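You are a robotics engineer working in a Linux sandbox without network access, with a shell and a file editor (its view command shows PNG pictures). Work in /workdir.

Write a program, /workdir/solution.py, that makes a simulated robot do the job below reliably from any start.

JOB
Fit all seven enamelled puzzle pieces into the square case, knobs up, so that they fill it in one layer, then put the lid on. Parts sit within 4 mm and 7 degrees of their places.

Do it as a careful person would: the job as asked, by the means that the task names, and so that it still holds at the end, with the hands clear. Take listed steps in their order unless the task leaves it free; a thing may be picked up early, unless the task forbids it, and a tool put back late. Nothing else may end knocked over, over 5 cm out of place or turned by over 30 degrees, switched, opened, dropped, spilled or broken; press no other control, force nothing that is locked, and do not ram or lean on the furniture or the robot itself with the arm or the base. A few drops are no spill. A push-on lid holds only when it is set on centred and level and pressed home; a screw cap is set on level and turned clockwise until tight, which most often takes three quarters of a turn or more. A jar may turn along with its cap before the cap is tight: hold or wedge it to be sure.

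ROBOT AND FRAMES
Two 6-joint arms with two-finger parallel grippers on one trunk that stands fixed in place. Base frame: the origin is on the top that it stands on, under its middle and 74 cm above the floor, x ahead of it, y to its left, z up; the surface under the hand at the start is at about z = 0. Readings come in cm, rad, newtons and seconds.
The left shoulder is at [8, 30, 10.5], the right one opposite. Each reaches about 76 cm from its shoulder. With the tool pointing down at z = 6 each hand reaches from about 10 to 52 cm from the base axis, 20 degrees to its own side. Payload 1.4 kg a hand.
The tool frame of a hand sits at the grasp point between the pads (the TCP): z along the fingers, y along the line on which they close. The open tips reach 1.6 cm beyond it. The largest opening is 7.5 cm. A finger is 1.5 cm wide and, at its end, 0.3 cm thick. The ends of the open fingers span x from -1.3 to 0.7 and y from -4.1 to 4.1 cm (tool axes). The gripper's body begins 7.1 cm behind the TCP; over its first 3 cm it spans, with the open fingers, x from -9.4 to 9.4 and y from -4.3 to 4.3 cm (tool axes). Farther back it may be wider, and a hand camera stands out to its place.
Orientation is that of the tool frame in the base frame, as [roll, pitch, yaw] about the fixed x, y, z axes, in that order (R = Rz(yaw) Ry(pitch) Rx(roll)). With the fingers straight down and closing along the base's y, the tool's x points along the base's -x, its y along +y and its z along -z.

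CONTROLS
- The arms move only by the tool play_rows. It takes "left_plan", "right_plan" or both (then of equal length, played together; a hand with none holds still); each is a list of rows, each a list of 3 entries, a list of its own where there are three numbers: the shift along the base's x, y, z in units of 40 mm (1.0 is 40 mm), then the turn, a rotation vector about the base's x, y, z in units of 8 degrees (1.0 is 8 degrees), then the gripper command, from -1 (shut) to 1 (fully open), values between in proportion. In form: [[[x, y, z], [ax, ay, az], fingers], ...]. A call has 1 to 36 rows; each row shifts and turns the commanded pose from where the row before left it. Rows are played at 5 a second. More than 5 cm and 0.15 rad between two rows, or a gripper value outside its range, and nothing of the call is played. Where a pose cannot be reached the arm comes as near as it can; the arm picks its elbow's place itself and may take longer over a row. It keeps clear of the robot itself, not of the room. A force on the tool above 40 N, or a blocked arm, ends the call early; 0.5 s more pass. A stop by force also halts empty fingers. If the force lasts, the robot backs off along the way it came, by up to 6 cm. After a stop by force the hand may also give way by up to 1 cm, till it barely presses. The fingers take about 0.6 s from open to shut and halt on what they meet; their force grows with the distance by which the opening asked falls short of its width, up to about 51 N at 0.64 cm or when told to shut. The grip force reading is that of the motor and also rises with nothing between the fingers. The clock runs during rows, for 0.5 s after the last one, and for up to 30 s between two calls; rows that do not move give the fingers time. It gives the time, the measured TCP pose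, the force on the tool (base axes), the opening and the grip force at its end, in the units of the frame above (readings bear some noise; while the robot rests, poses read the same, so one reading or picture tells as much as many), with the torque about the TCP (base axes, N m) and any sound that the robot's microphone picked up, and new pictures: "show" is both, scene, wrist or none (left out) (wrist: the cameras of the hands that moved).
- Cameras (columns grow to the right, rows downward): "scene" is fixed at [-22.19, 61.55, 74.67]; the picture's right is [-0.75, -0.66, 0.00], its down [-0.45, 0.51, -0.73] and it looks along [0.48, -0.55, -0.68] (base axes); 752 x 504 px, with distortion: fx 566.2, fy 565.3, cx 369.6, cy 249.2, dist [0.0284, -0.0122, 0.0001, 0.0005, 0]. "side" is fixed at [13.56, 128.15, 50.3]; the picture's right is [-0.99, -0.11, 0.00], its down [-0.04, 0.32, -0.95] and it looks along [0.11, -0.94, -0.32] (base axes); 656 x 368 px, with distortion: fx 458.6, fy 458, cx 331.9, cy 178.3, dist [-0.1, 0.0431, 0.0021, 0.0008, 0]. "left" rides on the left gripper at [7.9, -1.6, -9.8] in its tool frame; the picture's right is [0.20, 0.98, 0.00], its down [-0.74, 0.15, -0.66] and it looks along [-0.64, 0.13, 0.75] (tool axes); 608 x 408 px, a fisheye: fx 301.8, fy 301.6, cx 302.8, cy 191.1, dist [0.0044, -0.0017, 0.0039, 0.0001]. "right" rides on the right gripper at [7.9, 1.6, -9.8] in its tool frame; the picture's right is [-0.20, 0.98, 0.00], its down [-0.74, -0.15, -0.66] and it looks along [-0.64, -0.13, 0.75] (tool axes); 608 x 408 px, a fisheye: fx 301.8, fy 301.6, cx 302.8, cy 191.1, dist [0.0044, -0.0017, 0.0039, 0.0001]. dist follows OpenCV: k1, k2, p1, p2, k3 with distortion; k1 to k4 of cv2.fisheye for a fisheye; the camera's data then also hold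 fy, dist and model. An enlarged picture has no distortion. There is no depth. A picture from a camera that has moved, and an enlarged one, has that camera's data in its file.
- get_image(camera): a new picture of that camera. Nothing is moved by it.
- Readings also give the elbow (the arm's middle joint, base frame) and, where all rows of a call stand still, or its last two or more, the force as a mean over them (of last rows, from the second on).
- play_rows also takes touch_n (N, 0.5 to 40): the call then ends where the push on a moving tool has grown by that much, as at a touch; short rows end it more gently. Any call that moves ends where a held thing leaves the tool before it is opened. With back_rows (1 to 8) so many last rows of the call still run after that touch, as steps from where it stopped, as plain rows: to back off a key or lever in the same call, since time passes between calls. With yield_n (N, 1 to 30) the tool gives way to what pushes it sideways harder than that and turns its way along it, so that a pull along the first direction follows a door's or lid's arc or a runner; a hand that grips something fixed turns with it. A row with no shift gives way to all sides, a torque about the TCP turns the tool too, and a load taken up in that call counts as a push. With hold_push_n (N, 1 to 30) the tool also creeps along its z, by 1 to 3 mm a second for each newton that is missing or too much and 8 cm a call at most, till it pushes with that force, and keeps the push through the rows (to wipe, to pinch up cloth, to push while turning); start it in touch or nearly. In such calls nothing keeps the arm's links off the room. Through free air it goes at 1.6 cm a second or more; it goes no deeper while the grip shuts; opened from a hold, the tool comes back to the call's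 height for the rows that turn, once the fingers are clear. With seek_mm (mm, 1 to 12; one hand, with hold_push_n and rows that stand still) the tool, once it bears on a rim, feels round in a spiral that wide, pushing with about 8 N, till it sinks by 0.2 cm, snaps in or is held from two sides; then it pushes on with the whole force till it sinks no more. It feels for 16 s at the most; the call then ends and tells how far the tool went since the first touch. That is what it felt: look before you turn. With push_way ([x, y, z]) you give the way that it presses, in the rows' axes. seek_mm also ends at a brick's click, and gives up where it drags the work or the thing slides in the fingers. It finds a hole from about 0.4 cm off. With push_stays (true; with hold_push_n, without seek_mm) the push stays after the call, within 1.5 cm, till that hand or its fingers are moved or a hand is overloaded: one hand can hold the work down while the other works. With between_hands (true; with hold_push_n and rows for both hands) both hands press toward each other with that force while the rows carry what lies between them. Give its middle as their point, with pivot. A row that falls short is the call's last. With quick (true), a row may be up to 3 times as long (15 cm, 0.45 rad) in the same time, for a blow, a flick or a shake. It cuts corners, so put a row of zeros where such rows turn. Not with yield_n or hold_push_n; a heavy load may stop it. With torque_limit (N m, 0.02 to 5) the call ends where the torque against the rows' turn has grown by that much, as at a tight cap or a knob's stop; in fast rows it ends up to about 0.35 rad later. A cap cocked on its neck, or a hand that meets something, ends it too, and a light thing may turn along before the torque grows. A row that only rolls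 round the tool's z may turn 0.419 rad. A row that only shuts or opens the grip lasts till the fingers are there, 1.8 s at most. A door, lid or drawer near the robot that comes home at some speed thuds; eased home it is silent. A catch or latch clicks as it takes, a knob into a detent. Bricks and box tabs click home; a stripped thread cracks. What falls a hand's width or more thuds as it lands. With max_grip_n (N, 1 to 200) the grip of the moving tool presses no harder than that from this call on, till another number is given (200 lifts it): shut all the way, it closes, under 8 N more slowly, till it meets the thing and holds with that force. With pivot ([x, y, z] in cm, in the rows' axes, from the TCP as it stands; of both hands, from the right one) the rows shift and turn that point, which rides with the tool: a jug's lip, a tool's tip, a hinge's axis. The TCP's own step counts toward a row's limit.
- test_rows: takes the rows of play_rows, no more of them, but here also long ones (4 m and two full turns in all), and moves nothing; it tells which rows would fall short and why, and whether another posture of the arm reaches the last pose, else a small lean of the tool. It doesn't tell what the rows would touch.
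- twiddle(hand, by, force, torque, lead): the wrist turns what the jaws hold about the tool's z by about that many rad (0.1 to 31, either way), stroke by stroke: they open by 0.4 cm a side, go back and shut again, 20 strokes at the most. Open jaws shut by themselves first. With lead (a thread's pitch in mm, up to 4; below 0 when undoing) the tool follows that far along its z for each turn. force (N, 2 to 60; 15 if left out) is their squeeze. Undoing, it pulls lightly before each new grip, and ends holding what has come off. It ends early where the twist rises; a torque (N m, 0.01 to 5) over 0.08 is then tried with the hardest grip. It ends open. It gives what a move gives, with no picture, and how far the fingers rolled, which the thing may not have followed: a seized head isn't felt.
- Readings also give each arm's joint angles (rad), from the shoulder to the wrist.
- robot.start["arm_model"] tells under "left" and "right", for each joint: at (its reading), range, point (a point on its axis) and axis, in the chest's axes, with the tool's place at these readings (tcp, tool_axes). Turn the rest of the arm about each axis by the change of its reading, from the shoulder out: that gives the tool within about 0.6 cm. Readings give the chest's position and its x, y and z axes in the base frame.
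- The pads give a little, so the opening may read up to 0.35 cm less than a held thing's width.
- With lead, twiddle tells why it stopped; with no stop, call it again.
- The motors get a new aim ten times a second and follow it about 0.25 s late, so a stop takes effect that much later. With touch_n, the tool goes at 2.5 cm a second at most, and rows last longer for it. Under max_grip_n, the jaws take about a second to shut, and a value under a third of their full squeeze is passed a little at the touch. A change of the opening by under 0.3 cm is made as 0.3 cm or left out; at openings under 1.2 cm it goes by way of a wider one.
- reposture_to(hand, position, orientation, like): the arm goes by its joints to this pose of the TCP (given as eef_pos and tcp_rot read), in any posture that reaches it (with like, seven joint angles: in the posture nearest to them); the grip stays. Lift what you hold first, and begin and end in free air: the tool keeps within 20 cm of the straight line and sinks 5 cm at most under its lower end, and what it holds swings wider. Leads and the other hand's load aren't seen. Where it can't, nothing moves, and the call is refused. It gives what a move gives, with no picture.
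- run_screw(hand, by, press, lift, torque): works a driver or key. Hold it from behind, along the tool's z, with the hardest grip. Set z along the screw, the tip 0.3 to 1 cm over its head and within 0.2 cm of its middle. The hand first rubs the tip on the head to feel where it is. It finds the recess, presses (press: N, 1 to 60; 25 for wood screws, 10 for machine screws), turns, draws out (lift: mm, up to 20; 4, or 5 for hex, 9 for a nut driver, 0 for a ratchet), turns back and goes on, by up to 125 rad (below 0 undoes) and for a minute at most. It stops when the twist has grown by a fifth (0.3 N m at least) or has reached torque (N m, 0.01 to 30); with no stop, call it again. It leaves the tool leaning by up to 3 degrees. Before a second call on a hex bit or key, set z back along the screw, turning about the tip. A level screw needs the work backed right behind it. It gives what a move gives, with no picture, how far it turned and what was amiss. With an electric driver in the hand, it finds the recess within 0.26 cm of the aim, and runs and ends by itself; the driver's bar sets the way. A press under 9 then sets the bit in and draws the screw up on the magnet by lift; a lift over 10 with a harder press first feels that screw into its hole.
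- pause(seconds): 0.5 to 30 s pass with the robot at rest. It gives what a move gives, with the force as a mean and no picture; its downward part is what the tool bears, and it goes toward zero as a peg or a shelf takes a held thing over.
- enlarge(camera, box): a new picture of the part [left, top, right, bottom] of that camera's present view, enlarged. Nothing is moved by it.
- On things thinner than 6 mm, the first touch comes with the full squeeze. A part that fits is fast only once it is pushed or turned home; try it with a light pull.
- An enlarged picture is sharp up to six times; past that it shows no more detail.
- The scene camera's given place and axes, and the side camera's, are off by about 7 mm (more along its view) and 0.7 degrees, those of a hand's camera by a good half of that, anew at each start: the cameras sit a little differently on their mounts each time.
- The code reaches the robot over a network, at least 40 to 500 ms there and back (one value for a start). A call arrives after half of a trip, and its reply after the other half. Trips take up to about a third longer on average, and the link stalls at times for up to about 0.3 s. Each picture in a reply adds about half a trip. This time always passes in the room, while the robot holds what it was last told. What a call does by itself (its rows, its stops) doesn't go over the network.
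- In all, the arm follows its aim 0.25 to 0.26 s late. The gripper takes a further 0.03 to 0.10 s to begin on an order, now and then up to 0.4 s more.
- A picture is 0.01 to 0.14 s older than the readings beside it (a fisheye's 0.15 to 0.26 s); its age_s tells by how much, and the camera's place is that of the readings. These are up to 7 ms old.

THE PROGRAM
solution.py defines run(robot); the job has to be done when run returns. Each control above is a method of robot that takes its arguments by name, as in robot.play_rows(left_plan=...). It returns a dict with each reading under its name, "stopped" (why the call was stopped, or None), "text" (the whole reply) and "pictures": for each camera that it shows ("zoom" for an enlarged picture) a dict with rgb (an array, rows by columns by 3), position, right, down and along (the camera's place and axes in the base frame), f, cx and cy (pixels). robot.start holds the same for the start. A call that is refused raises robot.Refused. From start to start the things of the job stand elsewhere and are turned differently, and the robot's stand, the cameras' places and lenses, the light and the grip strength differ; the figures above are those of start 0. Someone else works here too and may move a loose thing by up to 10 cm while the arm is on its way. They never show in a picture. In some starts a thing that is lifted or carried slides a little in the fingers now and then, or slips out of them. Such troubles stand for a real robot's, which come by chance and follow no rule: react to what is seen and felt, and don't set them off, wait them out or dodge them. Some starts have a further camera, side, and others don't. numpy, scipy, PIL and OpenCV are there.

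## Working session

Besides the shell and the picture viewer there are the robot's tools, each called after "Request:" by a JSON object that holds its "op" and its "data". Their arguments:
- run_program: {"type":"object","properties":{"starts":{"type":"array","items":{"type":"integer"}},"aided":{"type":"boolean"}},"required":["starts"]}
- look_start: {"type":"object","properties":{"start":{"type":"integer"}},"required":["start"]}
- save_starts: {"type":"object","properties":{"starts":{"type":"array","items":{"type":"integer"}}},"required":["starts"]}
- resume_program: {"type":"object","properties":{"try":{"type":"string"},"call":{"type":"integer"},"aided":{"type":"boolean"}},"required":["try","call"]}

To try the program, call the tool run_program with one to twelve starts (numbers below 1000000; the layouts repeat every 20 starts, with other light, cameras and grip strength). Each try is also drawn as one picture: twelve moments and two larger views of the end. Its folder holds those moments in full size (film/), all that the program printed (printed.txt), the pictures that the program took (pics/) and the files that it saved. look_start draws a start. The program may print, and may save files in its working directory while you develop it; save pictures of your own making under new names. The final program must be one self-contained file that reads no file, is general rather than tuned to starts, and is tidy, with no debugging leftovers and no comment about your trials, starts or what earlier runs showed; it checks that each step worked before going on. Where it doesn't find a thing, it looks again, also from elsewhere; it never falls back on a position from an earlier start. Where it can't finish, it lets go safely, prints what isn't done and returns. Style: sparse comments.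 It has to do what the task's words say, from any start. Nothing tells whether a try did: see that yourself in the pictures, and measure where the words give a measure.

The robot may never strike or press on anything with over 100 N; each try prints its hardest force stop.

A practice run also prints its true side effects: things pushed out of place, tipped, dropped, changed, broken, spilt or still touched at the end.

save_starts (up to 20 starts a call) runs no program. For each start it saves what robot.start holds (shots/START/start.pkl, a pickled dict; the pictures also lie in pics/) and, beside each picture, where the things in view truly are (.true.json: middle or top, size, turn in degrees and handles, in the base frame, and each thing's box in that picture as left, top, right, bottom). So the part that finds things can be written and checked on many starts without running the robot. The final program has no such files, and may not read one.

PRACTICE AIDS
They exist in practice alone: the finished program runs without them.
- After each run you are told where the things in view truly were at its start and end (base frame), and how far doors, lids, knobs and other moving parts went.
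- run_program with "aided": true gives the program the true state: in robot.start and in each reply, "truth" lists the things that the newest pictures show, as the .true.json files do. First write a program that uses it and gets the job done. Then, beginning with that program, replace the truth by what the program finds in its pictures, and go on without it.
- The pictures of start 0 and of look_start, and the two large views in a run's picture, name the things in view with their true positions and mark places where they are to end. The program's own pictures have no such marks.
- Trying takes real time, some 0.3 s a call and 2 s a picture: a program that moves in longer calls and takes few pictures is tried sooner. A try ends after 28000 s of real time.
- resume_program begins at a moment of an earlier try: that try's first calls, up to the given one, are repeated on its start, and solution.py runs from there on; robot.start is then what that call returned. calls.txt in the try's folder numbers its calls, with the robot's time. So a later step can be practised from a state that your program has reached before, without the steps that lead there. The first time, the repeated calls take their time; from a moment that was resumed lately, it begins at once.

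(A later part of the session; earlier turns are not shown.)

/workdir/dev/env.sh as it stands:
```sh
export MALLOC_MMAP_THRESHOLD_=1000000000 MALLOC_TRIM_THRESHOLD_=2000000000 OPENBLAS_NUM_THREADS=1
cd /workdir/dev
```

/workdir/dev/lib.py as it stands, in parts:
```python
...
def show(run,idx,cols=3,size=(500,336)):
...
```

```bash
. /workdir/dev/env.sh; wc -l src/*; head -120 ../runs/010_start3/notes.txt | cut -c1-130 | grep -v " track .* True"; tail -1 ../runs/010_start3/notes.txt
```

```text
  170 src/a_geom.py
  182 src/b_models.py
  188 src/c_vision.py
  162 src/d_arm.py
  112 src/e_world.py
  151 src/f_plan.py
  360 src/g_task.py
 1325 total
   7.4 p1 found left case 0.77 [32.16 -1.03 -1.49] False
   7.4 p1 absorb left case 0.77 [0.00 0.00 -1.49 3.06 0.19 0.00] 2.37
   7.4 p3 found left small triangle 0.90 [22.45 -22.87 3.06] False
   7.4 p3 absorb left small triangle 0.90 [0.00 0.00 0.00 0.00 0.00 0.00] 0.00
   7.4 p5 found left medium triangle 0.88 [45.23 12.83 1.81] False
   7.4 p5 absorb left medium triangle 0.88 [0.00 0.00 0.00 -0.00 0.00 -0.00] 0.00
  28.0 p6 absorb right case 0.60 [0.54 0.53 -0.40 -0.72 -1.44 -0.12] 1.69
  33.8 p10 found right lid 1.00 [41.78 -32.48 4.68] False
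  33.8 p10 absorb right lid 1.00 [0.00 0.00 0.00 0.00 -0.00 0.00] 0.00
  33.8 p11 found right small triangle 0.72 [23.60 -39.88 3.28] False
  33.8 p11 absorb right small triangle 0.72 [0.00 0.00 0.00 0.00 -0.00 0.00] 0.00
  42.9 p13 found left large triangle 0.97 [28.23 41.28 1.35] False
  42.9 p13 absorb left large triangle 0.97 [0.00 0.00 0.00 0.00 -0.00 0.00] 0.00
  42.9 p15 found left square 1.00 [46.48 35.10 1.77] False
  42.9 p15 absorb left square 1.00 [0.00 0.00 0.00 -0.00 0.00 -0.00] 0.00
  53.5 p16 absorb left square 1.00 [-0.50 0.25 -0.05 0.36 0.52 0.68] 0.45
  69.5 p19 found scene slanted piece 0.79 [27.05 18.03 1.43] False
  69.5 p20 found scene large triangle 0.97 [38.97 26.08 2.94] False
  69.5 p21 plan large triangle left 0.00 True 0 [290.00 0.00] [28.16 41.29 1.35]
  76.6 p22 absorb left large triangle 0.81 [-0.95 -0.25 0.29 -0.60 -0.16 0.43] 8.86
  79.6 p23 absorb left large triangle 0.79 [-0.03 -0.11 0.02 -0.03 -0.14 -0.19] 0.89
  85.6 p23 gripped 1.16 [-0.05 0.07 0.02 0.00 -0.00 -0.00]
  87.0 p24 hold True 0.81 66 [-0.15 0.08 0.07 -0.32 -0.25 0.02]
  87.0 p24 insert large triangle [-0.10 0.00] [0.10 0.00] 0.27
  95.3 p25 hold True 0.89 74 [0.09 0.08 0.12 -0.21 -0.67 0.05]
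  95.3 p25 absorb left case 0.69 [-0.34 -0.30 -0.41 0.53 0.92 -0.73] 2.22
  95.3 p25 align [0.21 0.45 0.54] 0.53 1
  97.8 p26 hold True 0.88 72 [0.01 0.01 0.05 -0.15 0.15 -0.02]
  97.8 p26 track case False 0.69 56
  97.8 p26 SETBACK the case is not seen where it stood
 103.2 p26 lower 3.00 [-0.07 0.11 -0.24] [-1.00 1.20 5.70]
 104.2 p26 lower 2.70 [0.04 0.18 -0.55] [0.70 -2.20 9.40]
 107.3 p27 absorb left large triangle 0.81 [0.15 0.16 -0.62 0.09 12.21 -0.52] 0.19
 113.4 p28 absorb left large triangle 0.94 [0.05 0.22 0.18 -0.52 -0.25 0.17] 0.47
 113.4 p28 absorb left medium triangle 0.80 [0.13 -0.05 -0.01 0.18 0.67 -0.01] 0.41
 113.4 p29 found left case 0.72 [32.16 -1.96 0.23] False
 113.4 p29 absorb left case 0.72 [0.00 0.00 0.23 0.49 0.71 -0.00] 3.37
 113.4 p29 plan large triangle right 0.03 True 0 [50.00 -7.00] [28.10 -2.97 4.07]
 123.7 p30 absorb right large triangle 0.89 [-0.59 0.97 0.15 1.27 -0.90 0.95] 3.47
 125.8 p31 absorb right large triangle 0.88 [0.05 0.10 0.05 0.45 -0.18 -0.22] 1.00
 132.4 p31 gripped 1.16 [-0.00 -0.01 -0.17 -0.00 -0.00 -0.00]
 133.8 p32 hold True 0.89 85 [0.03 0.01 -0.11 -0.32 -0.51 -0.35]
 133.8 p32 insert large triangle [-0.10 0.00] [0.10 0.00] 0.27
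 137.6 p33 hold True 0.90 87 [-0.05 0.03 0.03 0.20 -0.23 0.15]
 137.6 p33 absorb right case 0.88 [0.09 0.51 -0.02 -1.04 -0.75 -0.30] 2.27
 137.6 p33 align [-0.52 -0.37 0.30] 0.65 1
 141.2 p34 hold True 0.92 78 [0.22 -0.23 -0.19 -0.98 0.17 -0.19]
 141.2 p34 absorb right case 0.72 [0.04 0.01 0.05 -2.07 -1.03 -0.58] 1.86
 141.2 p34 align [0.18 -0.21 -0.35] 0.28 0.08
 146.6 p35 hold True 0.92 78 [0.02 -0.02 -0.04 0.01 -0.00 0.01]
 146.6 p35 absorb right case 0.77 [0.21 0.15 -0.50 1.30 -1.92 -0.39] 5.88
 146.6 p35 align [-0.05 0.06 -0.01] 0.09 0.08
 152.0 p36 hold True 0.94 79 [0.02 -0.02 0.01 0.09 -0.01 0.07]
 152.0 p36 absorb right case 0.77 [0.21 0.05 -0.49 1.63 -2.03 -0.37] 5.78
 152.0 p36 align [0.07 0.14 -0.03] 0.16 0.08
 157.4 p37 hold True 0.94 79 [0.01 -0.00 0.01 -0.14 0.01 0.01]
 157.4 p37 absorb right case 0.78 [0.09 0.10 -0.27 0.58 -1.29 -0.01] 2.06
 157.4 p37 align [0.00 0.01 0.14] 0.04 0.08
 158.8 p37 lower 1.87 [-0.03 0.05 -0.12] [-0.70 -0.80 -1.10]
 159.8 p37 lower 1.60 [-0.03 -0.02 -0.18] [0.80 0.40 -0.70]
 160.8 p37 lower 1.34 [0.06 0.06 0.01] [0.30 0.10 -0.70]
 161.8 p37 lower 1.07 [-0.06 0.02 -0.02] [0.90 0.60 -1.30]
 162.8 p37 lower 0.80 [-0.05 -0.02 0.04] [0.20 0.40 -0.40]
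 163.8 p37 lower 0.53 [0.03 -0.04 0.01] [0.00 0.40 -0.20]
 164.8 p37 lower 0.27 [0.03 0.05 -0.00] [0.40 0.50 1.20]
 165.8 p37 lower 0.00 [0.01 0.07 -0.24] [-0.60 -0.70 1.00]
 167.9 p38 hold True 0.90 75 [0.04 -0.03 -0.03 -0.50 0.46 0.05]
 167.9 p38 absorb right case 0.69 [-0.14 -0.03 0.42 -0.04 3.02 0.15] 2.59
 167.9 p38 align [0.05 0.04 0.16] 0.08 0.06
 173.3 p39 hold True 0.93 76 [-0.02 -0.01 0.02 -0.31 0.75 0.40]
 173.3 p39 absorb right case 0.73 [-0.27 -0.03 0.46 -0.47 2.84 0.17] 2.62
 173.3 p39 align [0.03 0.06 0.15] 0.09 0.06
 178.7 p40 hold True 0.93 75 [-0.01 -0.01 -0.01 -0.14 0.76 0.66]
 178.7 p40 absorb right case 0.80 [-0.13 0.02 0.19 0.66 1.96 0.23] 3.31
 178.7 p40 align [0.03 0.03 0.07] 0.07 0.06
 184.1 p41 hold True 0.94 76 [-0.04 0.01 0.03 -0.24 1.09 0.52]
 184.1 p41 absorb right case 0.76 [-0.10 -0.01 0.13 0.11 1.14 0.13] 0.26
 184.1 p41 align [0.01 0.07 0.08] 0.10 0.06
 185.4 p41 lower 0.26 [-0.00 -0.02 -0.25] [2.00 -0.20 13.80]
 186.4 p41 lower 0.00 [-0.00 -0.04 -0.46] [2.20 0.20 16.80]
 189.0 p42 absorb right case 0.66 [-0.02 -0.10 0.39 -0.29 1.66 0.01] 1.03
 189.0 p42 seated large triangle 0.91 [-0.26 -0.10 0.45 0.55 1.23 0.36]
 190.7 p42 plan large triangle right 0.00 True 0 [230.00 0.00] [27.59 -2.46 2.95]
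 197.2 p43 absorb right large triangle 0.66 [0.11 0.25 -0.06 1.08 -1.54 -0.09] 0.01
 200.0 p44 absorb right large triangle 0.70 [0.16 -0.11 0.10 -0.14 -0.19 -0.42] 1.90
 208.2 p44 gripped 1.19 [-0.09 -0.05 0.03 0.00 0.00 -0.00]
 209.6 p45 hold True 0.86 71 [-0.12 0.17 0.10 -0.07 0.68 0.48]
 209.6 p45 insert large triangle [-0.10 0.00] [0.10 0.00] 0.27
 210.9 p46 hold True 0.89 75 [0.03 -0.01 0.01 0.05 0.61 0.05]
 210.9 p46 absorb right case 0.67 [-0.16 0.10 0.33 -0.52 -0.66 -0.47] 3.09
 210.9 p46 align [-0.02 -0.06 -0.11] 0.10 1
 214.5 p47 hold True 0.89 76 [0.05 -0.02 0.01 0.36 -0.34 -0.12]
 214.5 p47 absorb right case 0.57 [0.10 -0.13 0.01 0.59 0.06 -0.13] 1.32
 214.5 p47 align [0.13 0.01 0.06] 0.15 0.08
 220.1 p48 hold True 0.92 77 [-0.01 0.03 -0.01 0.25 0.04 -0.06]
 658.9 p125 END real 399 s errors [0.07 0.00 1.32 -0.65 -2.09 -0.83 -0.01 0.02 -0.06 -0.11 -0.01 0.01 -0.40 0.50 -0.59 0.23 0.35 0.46 -1.11 0.12 0.50 1.43 0.91 -0.55 -0.00 0.00 -0.00 0.00 0.00 0.00 -0.12 0.26 0.09 0.33 -0.11 -0.05]
```

```bash
. /workdir/dev/env.sh; python -c "
from lib import *
show('010',[25,26,34,38,42,24],2,(608,408))"
```

```text
(no output)
```

View /tmp/m.png

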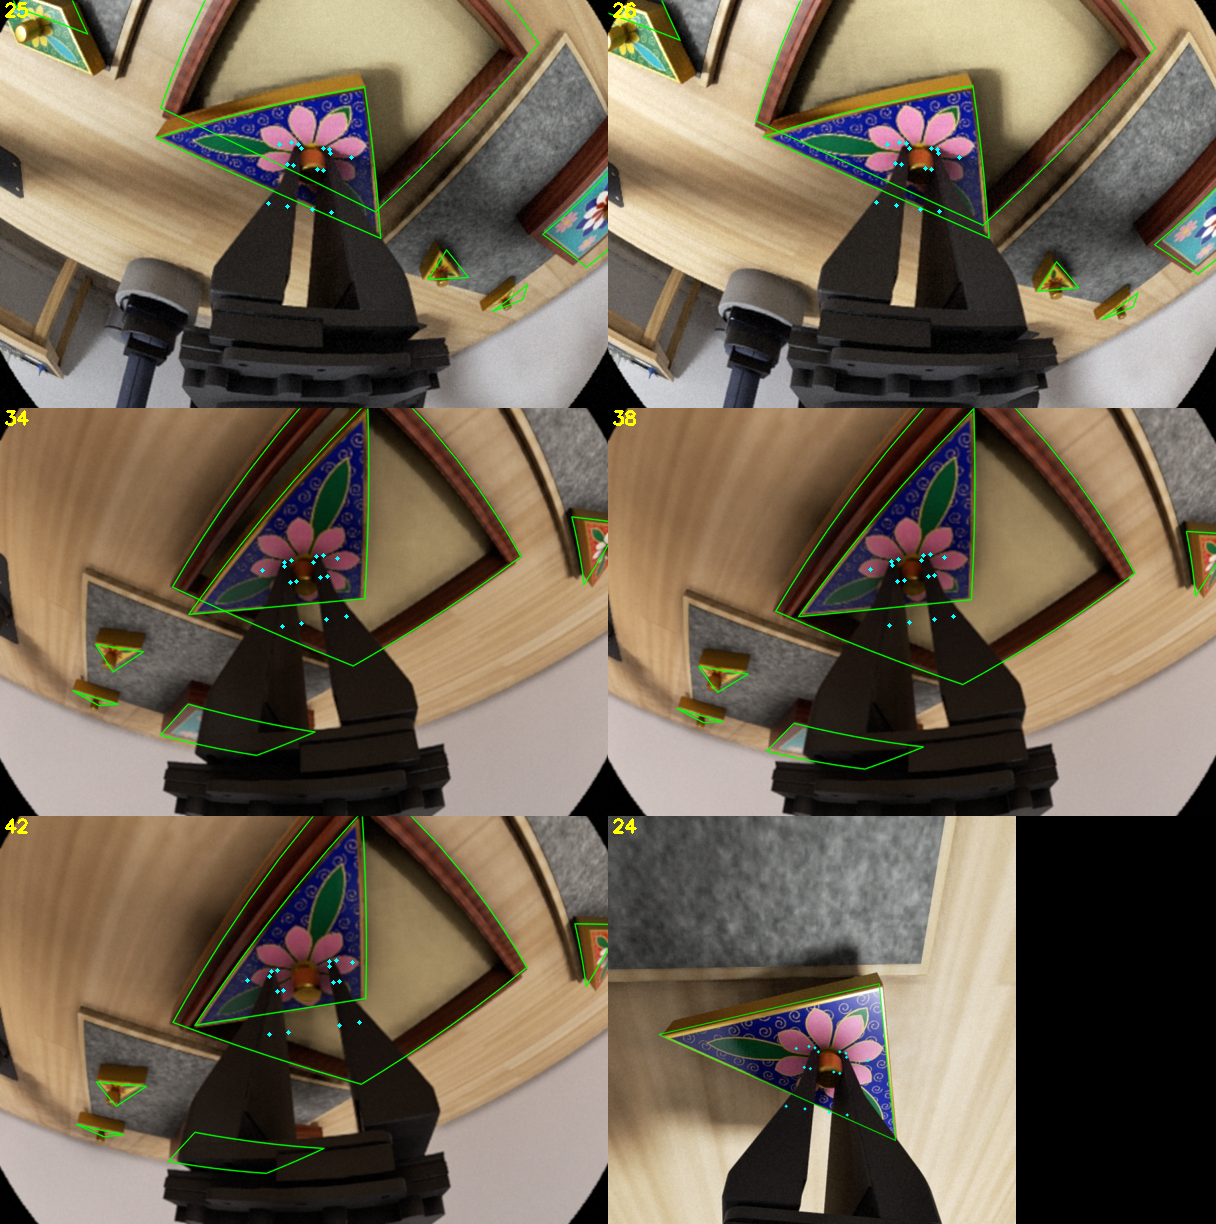

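```bash
. /workdir/dev/env.sh; grep -n -E " (18[7-9]|19[01])\.[0-9]" ../runs/010_start3/calls.txt | cut -c1-150 | head; cat > ../solution.py <<'E'
import pickle, sys
def run(robot):
    r=robot.get_image(camera='right')
    print([(t['name'],t['centre'],t['tilt'],t['foot_top_z']) for t in r['truth'] if 'large' in t['name'] or 'case' in t['name']])
    for i,b in enumerate(([140,0,420,260],[150,130,260,240],[300,0,400,100],[420,90,540,210])):
        robot.enlarge(camera='right',box=b)
E
```

```text
127:127 189.0 s play_rows
128:128 189.1 s get_image
129:129 190.7 s play_rows
```

```bash
cd /workdir; cat solution.py; ls runs; wc -l dev/src/*.py
```

```text
import pickle, sys
def run(robot):
    r=robot.get_image(camera='right')
    print([(t['name'],t['centre'],t['tilt'],t['foot_top_z']) for t in r['truth'] if 'large' in t['name'] or 'case' in t['name']])
    for i,b in enumerate(([140,0,420,260],[150,130,260,240],[300,0,400,100],[420,90,540,210])):
        robot.enlarge(camera='right',box=b)
002_start14
003_start0
004_start3
005_start23
006_start14
006_start23
007_start102
007_start104
007_start105
007_start107
007_start108
007_start111
008_start43
009_start102
009_start104
009_start105
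009_start107
009_start108
009_start111
010_start3
  170 dev/src/a_geom.py
  182 dev/src/b_models.py
  188 dev/src/c_vision.py
  162 dev/src/d_arm.py
  112 dev/src/e_world.py
  151 dev/src/f_plan.py
  360 dev/src/g_task.py
 1325 total
```

Request:
{"op": "resume_program", "data": {"try": "010_start3", "call": 128, "aided": true}}

```text
start 3: the program ran to its end; ended at 190 s after 5 calls; force stops 0; side effects: none; picture: runs/011_start3/film.png
truly, at the start (base frame, cm): square case middle [32.1, -1.8, 1.4], turned -88.0 degrees; large triangle middle [37.8, 24.5, 2.6], turned 38.0 degrees; large triangle middle [27.4, 40.8, 2.3], turned 151.0 degrees; medium triangle middle [45.1, 14.8, 2.6], turned 0.0 degrees; square block middle [46.2, 35.6, 2.6], turned -134.0 degrees; slanted block middle [25.5, 16.7, 2.6], turned -86.0 degrees; small triangle middle [22.4, -22.0, 2.6], turned 77.0 degrees; small triangle middle [23.2, -39.9, 2.6], turned -163.0 degrees; enamelled lid middle [41.3, -32.2, 3.5], turned 7.0 degrees; puzzle board middle [36.5, 24.9, 0.5], turned -88.0 degrees; lid board middle [33.1, -27.5, 0.5], turned -83.0 degrees
truly, at the end (base frame, cm): square case middle [32.1, -1.8, 1.4], turned -88.0 degrees; large triangle middle [37.8, 24.5, 2.6], turned 38.0 degrees; large triangle middle [28.5, -1.9, 2.6], turned -87.0 degrees; medium triangle middle [45.1, 14.8, 2.6], turned 0.0 degrees; square block middle [46.2, 35.6, 2.6], turned -134.0 degrees; slanted block middle [25.5, 16.7, 2.6], turned -86.0 degrees; small triangle middle [22.4, -22.0, 2.6], turned 77.0 degrees; small triangle middle [23.2, -39.9, 2.6], turned -163.0 degrees; enamelled lid middle [41.3, -32.2, 3.5], turned 7.0 degrees; lid board middle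 [33.1, -27.5, 0.5], turned -83.0 degrees; puzzle board middle [36.5, 24.9, 0.5], turned -88.0 degrees
[('square case', [32.1, -1.8, 1.4], 0, [0.0, 2.8]), ('large triangle', [37.8, 24.5, 2.6], 0, [0.9, 4.3]), ('large triangle', [28.5, -1.9, 2.6], 0, [0.9, 4.3])]
```

```bash
cd /workdir/dev; cat src/a_geom.py src/b_models.py
```

```text
"""Fits the seven enamelled tangram pieces into their case and puts the lid on.

Lengths are in cm, angles in rad, poses are 4x4 matrices. The frame of a piece
or of the lid lies in its top face under the knob, that of the case under its middle.
"""
import itertools
from collections import namedtuple

import cv2
import numpy as np
from numpy.linalg import inv, norm
from scipy.optimize import linear_sum_assignment
from scipy.spatial import ConvexHull
from scipy.spatial.transform import Rotation

# ---------------------------------------------------------------- geometry

UP = np.array([0.0, 0.0, 1.0])


def pose(shift=(0, 0, 0), turn=(0, 0, 0)):
    """Pose(s) from a shift and a rotation vector."""
    shift, turn = np.broadcast_arrays(np.asarray(shift, float), np.asarray(turn, float))
    T = np.zeros(shift.shape[:-1] + (4, 4))
    T[..., :3, :3] = Rotation.from_rotvec(turn.reshape(-1, 3).copy()).as_matrix().reshape(shift.shape + (3,))
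    T[..., :3, 3] = shift
    T[..., 3, 3] = 1
    return T


def spin(angle, axis=2):
    return pose(turn=np.multiply.outer(angle, np.eye(3)[axis]))


def flat(x, y, z, yaw):
    return pose([x, y, z], [0, 0, yaw])


def lifted(T, height):
    return pose([0, 0, height]) @ T


def unpose(T):
    return np.r_[T[:3, 3], Rotation.from_matrix(T[:3, :3]).as_rotvec()]


def step(A, B):
    """Shift and rotation vector, in base axes, that take pose A to pose B."""
    return np.r_[B[:3, 3] - A[:3, 3], unpose(B @ inv(A))[3:]]


def stepped(T, d):
    return pose(T[:3, 3] + d[..., :3], d[..., 3:]) @ pose(-T[:3, 3]) @ T


def apply(T, points):
    return points @ np.swapaxes(T[..., :3, :3], -1, -2) + T[..., None, :3, 3]


def yaw_of(T):
    return np.arctan2(T[1, 0] - T[0, 1], T[0, 0] + T[1, 1])


def tilt_of(T):
    return np.arccos(np.clip(T[2, 2], -1, 1))


def unit(v):
    return v / norm(v, axis=-1, keepdims=True)


def at_height(outline, z):
    return np.c_[outline, np.full(len(outline), float(z))]


def prism(outline, low, high):
    return np.r_[at_height(outline, low), at_height(outline, high)]


def circle(radius, n=10):
    a = np.arange(n) * 2 * np.pi / n
    return radius * np.c_[np.cos(a), np.sin(a)]


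def square(half):
    return half * np.array([(-1.0, -1), (1, -1), (1, 1), (-1, 1)])


def inset(outline, d):
    e = unit(np.roll(outline, -1, 0) - outline)
    n = np.c_[-e[:, 1], e[:, 0]]
    m = np.roll(n, 1, 0)
    return outline + d * (n + m) / (1 + (n * m).sum(1, keepdims=True))


def solid(points):
    """The convex hull as rows (normal, offset), negative inside."""
    return np.unique(ConvexHull(points).equations.round(6), axis=0)


def outside(planes, points):
    return (points @ planes[:, :3].T + planes[:, 3]).max(-1)


def hidden(points, eye, solids, margin):
    out = np.zeros(len(points), bool)
    for planes in solids:
        start = points @ planes[:, :3].T + planes[:, 3] - margin
        rate = (eye - points) @ planes[:, :3].T + 1e-9
        t = -start / rate
        out |= np.where(rate < 0, t, 0).max(1).clip(0) < np.where(rate > 0, t, 1).min(1).clip(max=1)
    return out


# -------------------------------------------------------------- kinematics

SHOULDER = {"left": np.array([6.0, 30, 10.5]), "right": np.array([6.0, -30, 10.5])}
LINKS = np.array([(0, 0, 0), (2, 0, 0), (0, 0, 26.4), (-6, 0, 24.5), (0, 0, 7.4), (0, 0, 0), (4.4, 0, 16.63)])
AXES = np.array([(0, 0, 1), (0, 1, 0), (0, 1, 0), (0, 1, 0), (-1, 0, 0), (0, 0, 1), (0, 0, 0)], float)
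LOWEST = np.array([-2.58, -1.53, 0.035, -1.536, -1.53, -2.059])
HIGHEST = np.array([2.58, 2.05, 3.05, 1.536, 1.53, 2.059])
DOWN = spin(np.pi, 1)


def chain(side, q):
    """The frames of the six joints and of the tool."""
    joints = pose(LINKS, AXES * np.r_[q, 0][:, None])
    return np.array(list(itertools.accumulate(joints, np.matmul, initial=pose(SHOULDER[side])))[1:])


def forward(side, q):
    return chain(side, q)[-1]


def inverse(side, T):
    """Joint angles for tool pose(s); nan beyond the arm's length."""
    X, Y, Z, p = np.moveaxis(T[..., :3, :], -1, 0)
    w = p - LINKS[6, 0] * X - LINKS[6, 2] * Z - SHOULDER[side]
    q1 = np.arctan2(w[..., 1], w[..., 0])

    def across(v):
        return v[..., 1] * np.cos(q1) - v[..., 0] * np.sin(q1)

    pitch = np.arctan2(Z[..., 0] * np.cos(q1) + Z[..., 1] * np.sin(q1), Z[..., 2]) % (2 * np.pi)
    r = np.hypot(w[..., 0], w[..., 1]) - LINKS[1, 0] - LINKS[4, 2] * np.sin(pitch)
    h = w[..., 2] - LINKS[4, 2] * np.cos(pitch)
    upper, fore = norm(LINKS[2]), norm(LINKS[3])
    with np.errstate(invalid="ignore"):
        elbow = np.arccos((r * r + h * h - upper ** 2 - fore ** 2) / (2 * upper * fore))
    q2 = np.arctan2(r, h) - np.arctan2(fore * np.sin(elbow), upper + fore * np.cos(elbow))
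    q3 = elbow - np.arctan2(LINKS[3, 0], LINKS[3, 2])
    q5 = np.arcsin(across(Z).clip(-1, 1))
    return np.stack([q1, q2, q3, pitch - q2 - q3, q5, np.arctan2(across(X), across(Y))], -1)


def joint_room(q):
    return np.nan_to_num(np.minimum(q - LOWEST, HIGHEST - q), nan=-1).min(-1)


def finger_corners(width):
    one = np.array([(x, y, z) for z, xs, thick in ((1.6, (-0.8, 0.4), 0.3), (0, (-2.0, 1.2), 0.9), (-5, (-7, 3), 3.0))
                    for x in xs for y in (width / 2, width / 2 + thick)])
    return one, one * [1, -1, 1]


def hand_solids(T, width):
    body = prism(square(1) * [6.2, 4.3] - [3.2, 0], -18, -5.5)
    return [solid(corners) @ inv(T) for corners in (*finger_corners(width), body)]


# ------------------------------------------------------------------ models

GOLD, BRASS, WOOD = (205, 180, 95), (150, 115, 45), (110, 45, 30)
BLUE, GREEN, TEAL, PINK = (25, 30, 140), (25, 115, 65), (35, 143, 160), (220, 140, 170)
RED, YELLOW, WHITE = (170, 32, 25), (215, 185, 30), (225, 225, 220)
GRID = 3.6
FLOOR, SHOULDER_TOP, RIM = 0.9, 2.2, 2.8
CASE_OUTER, CASE_LIP, CASE_INNER = 8.35, 7.68, 7.33
SEARCH = 4


def blade(centre, angle, length, width, skew=1.93, n=14):
    t = np.linspace(0, 1, n + 1)
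    x, y = length * t, width * np.abs(np.sin(np.pi * t ** skew)) ** 0.795
    return np.r_[np.c_[x, -y], np.c_[x, y][-2:0:-1]] @ spin(angle)[:2, :2].T + centre


def flower(centre, first, length, width, colour):
    return [(blade(centre, first + i * np.pi / 4, length, width), colour, True) for i in range(8)]


def sample(image, uv):
    rows = uv.reshape(len(uv), -1, 2).astype(np.float32)
    found = cv2.remap(image, rows, None, cv2.INTER_LINEAR, borderMode=cv2.BORDER_REPLICATE)
    return found.reshape(uv.shape[:-1] + image.shape[2:])


def peak(score, value):
    """For each row, the best place by score and its offset in steps, refined on value."""
    i, j = np.arange(len(score)), score[:, 1:-1].argmax(1) + 1
    a, b, c = value[i, j - 1], value[i, j], value[i, j + 1]
    offset = j - SEARCH + np.clip(0.5 * (a - c) / np.minimum(a - 2 * b + c, -1e-6), -1, 1)
    return (i, j), offset, b >= np.maximum(a, c)


def strips(points, normals, tangents, h, half, width):
    across = np.arange(-half, half + 1)[:, None, None] * h
    along = np.array([-1, 0, 1])[:, None] * width
    return points[:, None, None] + normals[:, None, None] * across + tangents[:, None, None] * along


class Enamel:
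    """A piece or the lid: its shape, its painted top and the contours on it."""

    RES, HALF = 60, 5

    def __init__(self, name, outline, thickness, knob, symmetry, rim_colour, shapes):
        self.name, self.outline, self.thickness, self.symmetry = name, outline, thickness, symmetry
        self.knob_radius, self.top = knob
        self.radius = norm(outline, axis=1).max()
        self.corners = prism(outline, -thickness, 0)
        self.solids = [solid(self.corners), solid(prism(circle(self.knob_radius * 1.05), 0, self.top))]
        self.origin = self.radius + 1.5
        size = int(2 * self.origin * self.RES)
        image = np.full((3 * size, 3 * size, 3), rim_colour, np.uint8)
        layer = np.zeros(image.shape[:2], np.uint8)
        for j, (shape, colour, gilded) in enumerate(shapes):
            pixels = [np.round((3 * self.pixels(shape) + 1) * 16).astype(np.int32)]
            cv2.fillPoly(image, pixels, colour, shift=4)
            cv2.fillPoly(layer, pixels, j, shift=4)
            if gilded:
                cv2.polylines(image, pixels, True, GOLD, 6, shift=4)
        self.image = cv2.resize(image, (size, size), interpolation=cv2.INTER_AREA).astype(np.float32)
        layer = cv2.dilate(layer[1::3, 1::3], np.ones((5, 5), np.uint8))
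        found = []
        for j, (shape, _, _) in enumerate(shapes):
            ring = np.r_[shape, shape[:1]]
            run = np.r_[0, norm(np.diff(ring, axis=0), axis=1).cumsum()]
            for s in np.arange(0.05, run[-1], 0.12 + 0.025 * self.radius):
                k = np.searchsorted(run, s) - 1
                tangent = unit(ring[k + 1] - ring[k])
                point = ring[k] + tangent * (s - run[k])
                u, v = self.pixels(point).round().astype(int)
                if layer[v, u] <= j and norm(point) > self.knob_radius + 0.15:
                    found.append(np.r_[point, 0, tangent, 0, j])
        found = np.array(found)
        self.points, self.tangents = found[:, :3], found[:, 3:6]
        self.normals = np.cross(self.tangents, UP)
        self.telling = found[:, 6] < len(shapes) - 8
        self.cache = {}

    def pixels(self, points):
        return (points[..., :2] + self.origin) * self.RES

    def colours(self, points, blur):
        if blur not in self.cache:
            self.cache[blur] = cv2.GaussianBlur(self.image, (0, 0), blur * self.RES)
        return sample(self.cache[blur], self.pixels(points))

    def contours(self, picture, T, h, solids):
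        """Matches colour profiles across the contours: points, tangents, shifts, weights, visibility."""
        lines = self.points, self.normals, self.tangents
        own = strips(*lines, h, self.HALF, h)
        mask = (outside(self.solids[0], own[:, :, 1] - UP / 2) < h) & (norm(own[:, :, 1], axis=-1) > self.knob_radius)

        def varying(profiles):
            m = mask[:, None, None]
            return (profiles - (profiles * m).sum(-1, keepdims=True) / m.sum(-1, keepdims=True)) * m

        expected = varying(self.colours(own, 0.9 * h).mean(2).swapaxes(1, 2)[:, None])
        seen = picture.colours(apply(T, strips(*lines, h, self.HALF + SEARCH, h)), 0.9 * h).mean(2)
        windows = varying(np.lib.stride_tricks.sliding_window_view(seen, 2 * self.HALF + 1, axis=1))
        match = (windows * expected).sum((2, 3)) / (norm(windows, axis=(2, 3)) + 8) / (norm(expected, axis=(2, 3)) + 1)
        best, offset, sharp = peak(match, match)
        visible = picture.shows(apply(T, self.points), solids + [self.solids[1] @ inv(T)], 0.03 + h)
        weight = np.clip((match[best] - 0.55) / 0.3, 0, 1) * sharp * visible
        return self.points, self.tangents, self.normals * offset[:, None] * h, weight, visible & self.telling


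def redness(rgb):
    """About 1 on the red wood of case and lid, in shade and sheen alike; 0 or less on table, felt and brass."""
    return (np.log(rgb + 12) @ np.float32([1, -1.8, 0.8])).clip(-0.15, 0.35) / 0.35


class Case:
    """The case, known by the outer and inner edges of its red wood."""

    name, symmetry, thickness, top = "case", 4, 0.0, RIM
    outline = square(CASE_OUTER)
    radius = CASE_OUTER * 2 ** 0.5
    corners = prism(outline, 0, RIM)
    solids = [solid(apply(spin(k * np.pi / 2), prism(square(1) * [0.5, CASE_OUTER] + [CASE_INNER + 0.5, 0], 0, RIM - 0.4)))
              for k in range(4)]
    SECTION = np.array([(CASE_OUTER, 0.99), (CASE_OUTER, SHOULDER_TOP), (CASE_LIP, RIM), (CASE_INNER, RIM), (CASE_INNER, FLOOR)])

    def contours(self, picture, T, h, solids):
        eye = (inv(T) @ picture.pose)[:3, 3]
        edges = []
        for out, tangent in spin(np.arange(4) * np.pi / 2)[:, :3, :2].swapaxes(1, 2):
            bearing = np.arctan2(self.SECTION[:, 0] - eye @ out, eye[2] - self.SECTION[:, 1])
            for j, sign in ((bearing[:3].argmax(), 1), (3 + bearing[3:].argmin(), -1)):
                r, z = self.SECTION[j]
                points = out * r + z * UP + np.linspace(0.5 - r, r - 0.5, 28)[:, None] * tangent
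                at_rim = points + (eye - points) * (RIM - z) / (eye[2] - z)
                clear = (np.abs(at_rim @ tangent) < CASE_INNER - 0.3) | (sign > 0)
                edges.append(np.c_[points, sign * unit(np.cross(tangent, eye - points)), 0 * points + tangent][clear])
        points, normals, tangents = np.hsplit(np.concatenate(edges), 3)
        seen = picture.colours(apply(T, strips(points, normals, tangents, h, 3 + SEARCH, 0.15)), 0.7 * h).mean(2)
        windows = np.lib.stride_tricks.sliding_window_view(seen, 7, axis=1)
        wood, beyond = windows[..., :2].mean(-1), windows[..., 5:].mean(-1)
        drop = redness(wood) - redness(beyond)
        slope = ((windows[..., 4] - windows[..., 2]) * unit(beyond - wood + 1e-3)).sum(-1)
        if h > 0.1:
            slope = drop = redness(windows[..., 2]) - redness(windows[..., 4])
        gate = np.clip((drop - 0.3) / 0.4, 0, 1)
        best, offset, sharp = peak(gate * slope, slope)
        visible = picture.shows(apply(T, points), solids, 0.1 + 2 * h)
        return points, tangents, normals * offset[:, None] * h, gate[best] * sharp * visible, visible


def piece(name, corners, symmetry, ground, leaf, petal, petal_size, leaf_sizes):
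    nominal = np.array(corners, float) * GRID
    if len(nominal) == 3:
        nominal[:, 1] -= nominal[2, 1] * (2 ** 0.5 - 1)
    reach = norm(nominal, axis=1)
    shapes = [(inset(nominal, 0.22), ground, False)]
    for corner, far in zip(nominal, reach > reach.mean()):
        size = leaf_sizes[0 if far else -1]
        shapes.append((blade((0, 0), np.arctan2(corner[1], corner[0]), *size, skew=1.59), leaf, True))
    shapes += flower((0, 0), 0, *petal_size, petal)
    return Enamel(name, inset(nominal, 0.06), 1.6, (0.6, 1.8), symmetry, BRASS, shapes)


def lid():
    shapes = [(square(6.98), GOLD, False), (square(6.83), TEAL, False)]
    for centre in square(4.695):
        shapes += flower(centre, 0, 1.608, 0.341, PINK) + [(circle(0.37, 16) + centre, YELLOW, False)]
    shapes += flower((0, 0), np.pi / 8, 4.954, 1.048, BLUE) + flower((0, 0), 0, 3.978, 0.852, WHITE)
    shapes += flower((0, 0), np.pi / 8, 2.577, 0.544, RED)
    return Enamel("lid", square(CASE_OUTER), 2.9, (0.95, 2.2), 4, WOOD, shapes)


HALF_SQUARE = np.array([(-1, 0), (1, 0), (0, 1)])
LARGE = piece("large triangle", 2 * HALF_SQUARE, 1, BLUE, GREEN, PINK, (2.625, 0.578), [(5.606, 0.551), (2.994, 0.611)])
MEDIUM = piece("medium triangle", 2 ** 0.5 * HALF_SQUARE, 1, RED, GREEN, WHITE, (1.757, 0.372), [(3.96, 0.398), (2.142, 0.398)])
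SMALL = piece("small triangle", HALF_SQUARE, 1, YELLOW, GREEN, RED, (1.132, 0.238), [(2.795, 0.285), (1.508, 0.289)])
SQUARE = piece("square", [(-1, 0), (0, -1), (1, 0), (0, 1)], 4, WHITE, GREEN, BLUE, (2.171, 0.455), [(2.565, 0.476)])
SLANTED = piece("slanted piece", [(-0.5, -0.5), (1.5, -0.5), (0.5, 0.5), (-1.5, 0.5)], 2, GREEN, TEAL, YELLOW,
                (1.45, 0.303), [(4.087, 0.351), (1.831, 0.355)])
LID, CASE = lid(), Case()
```

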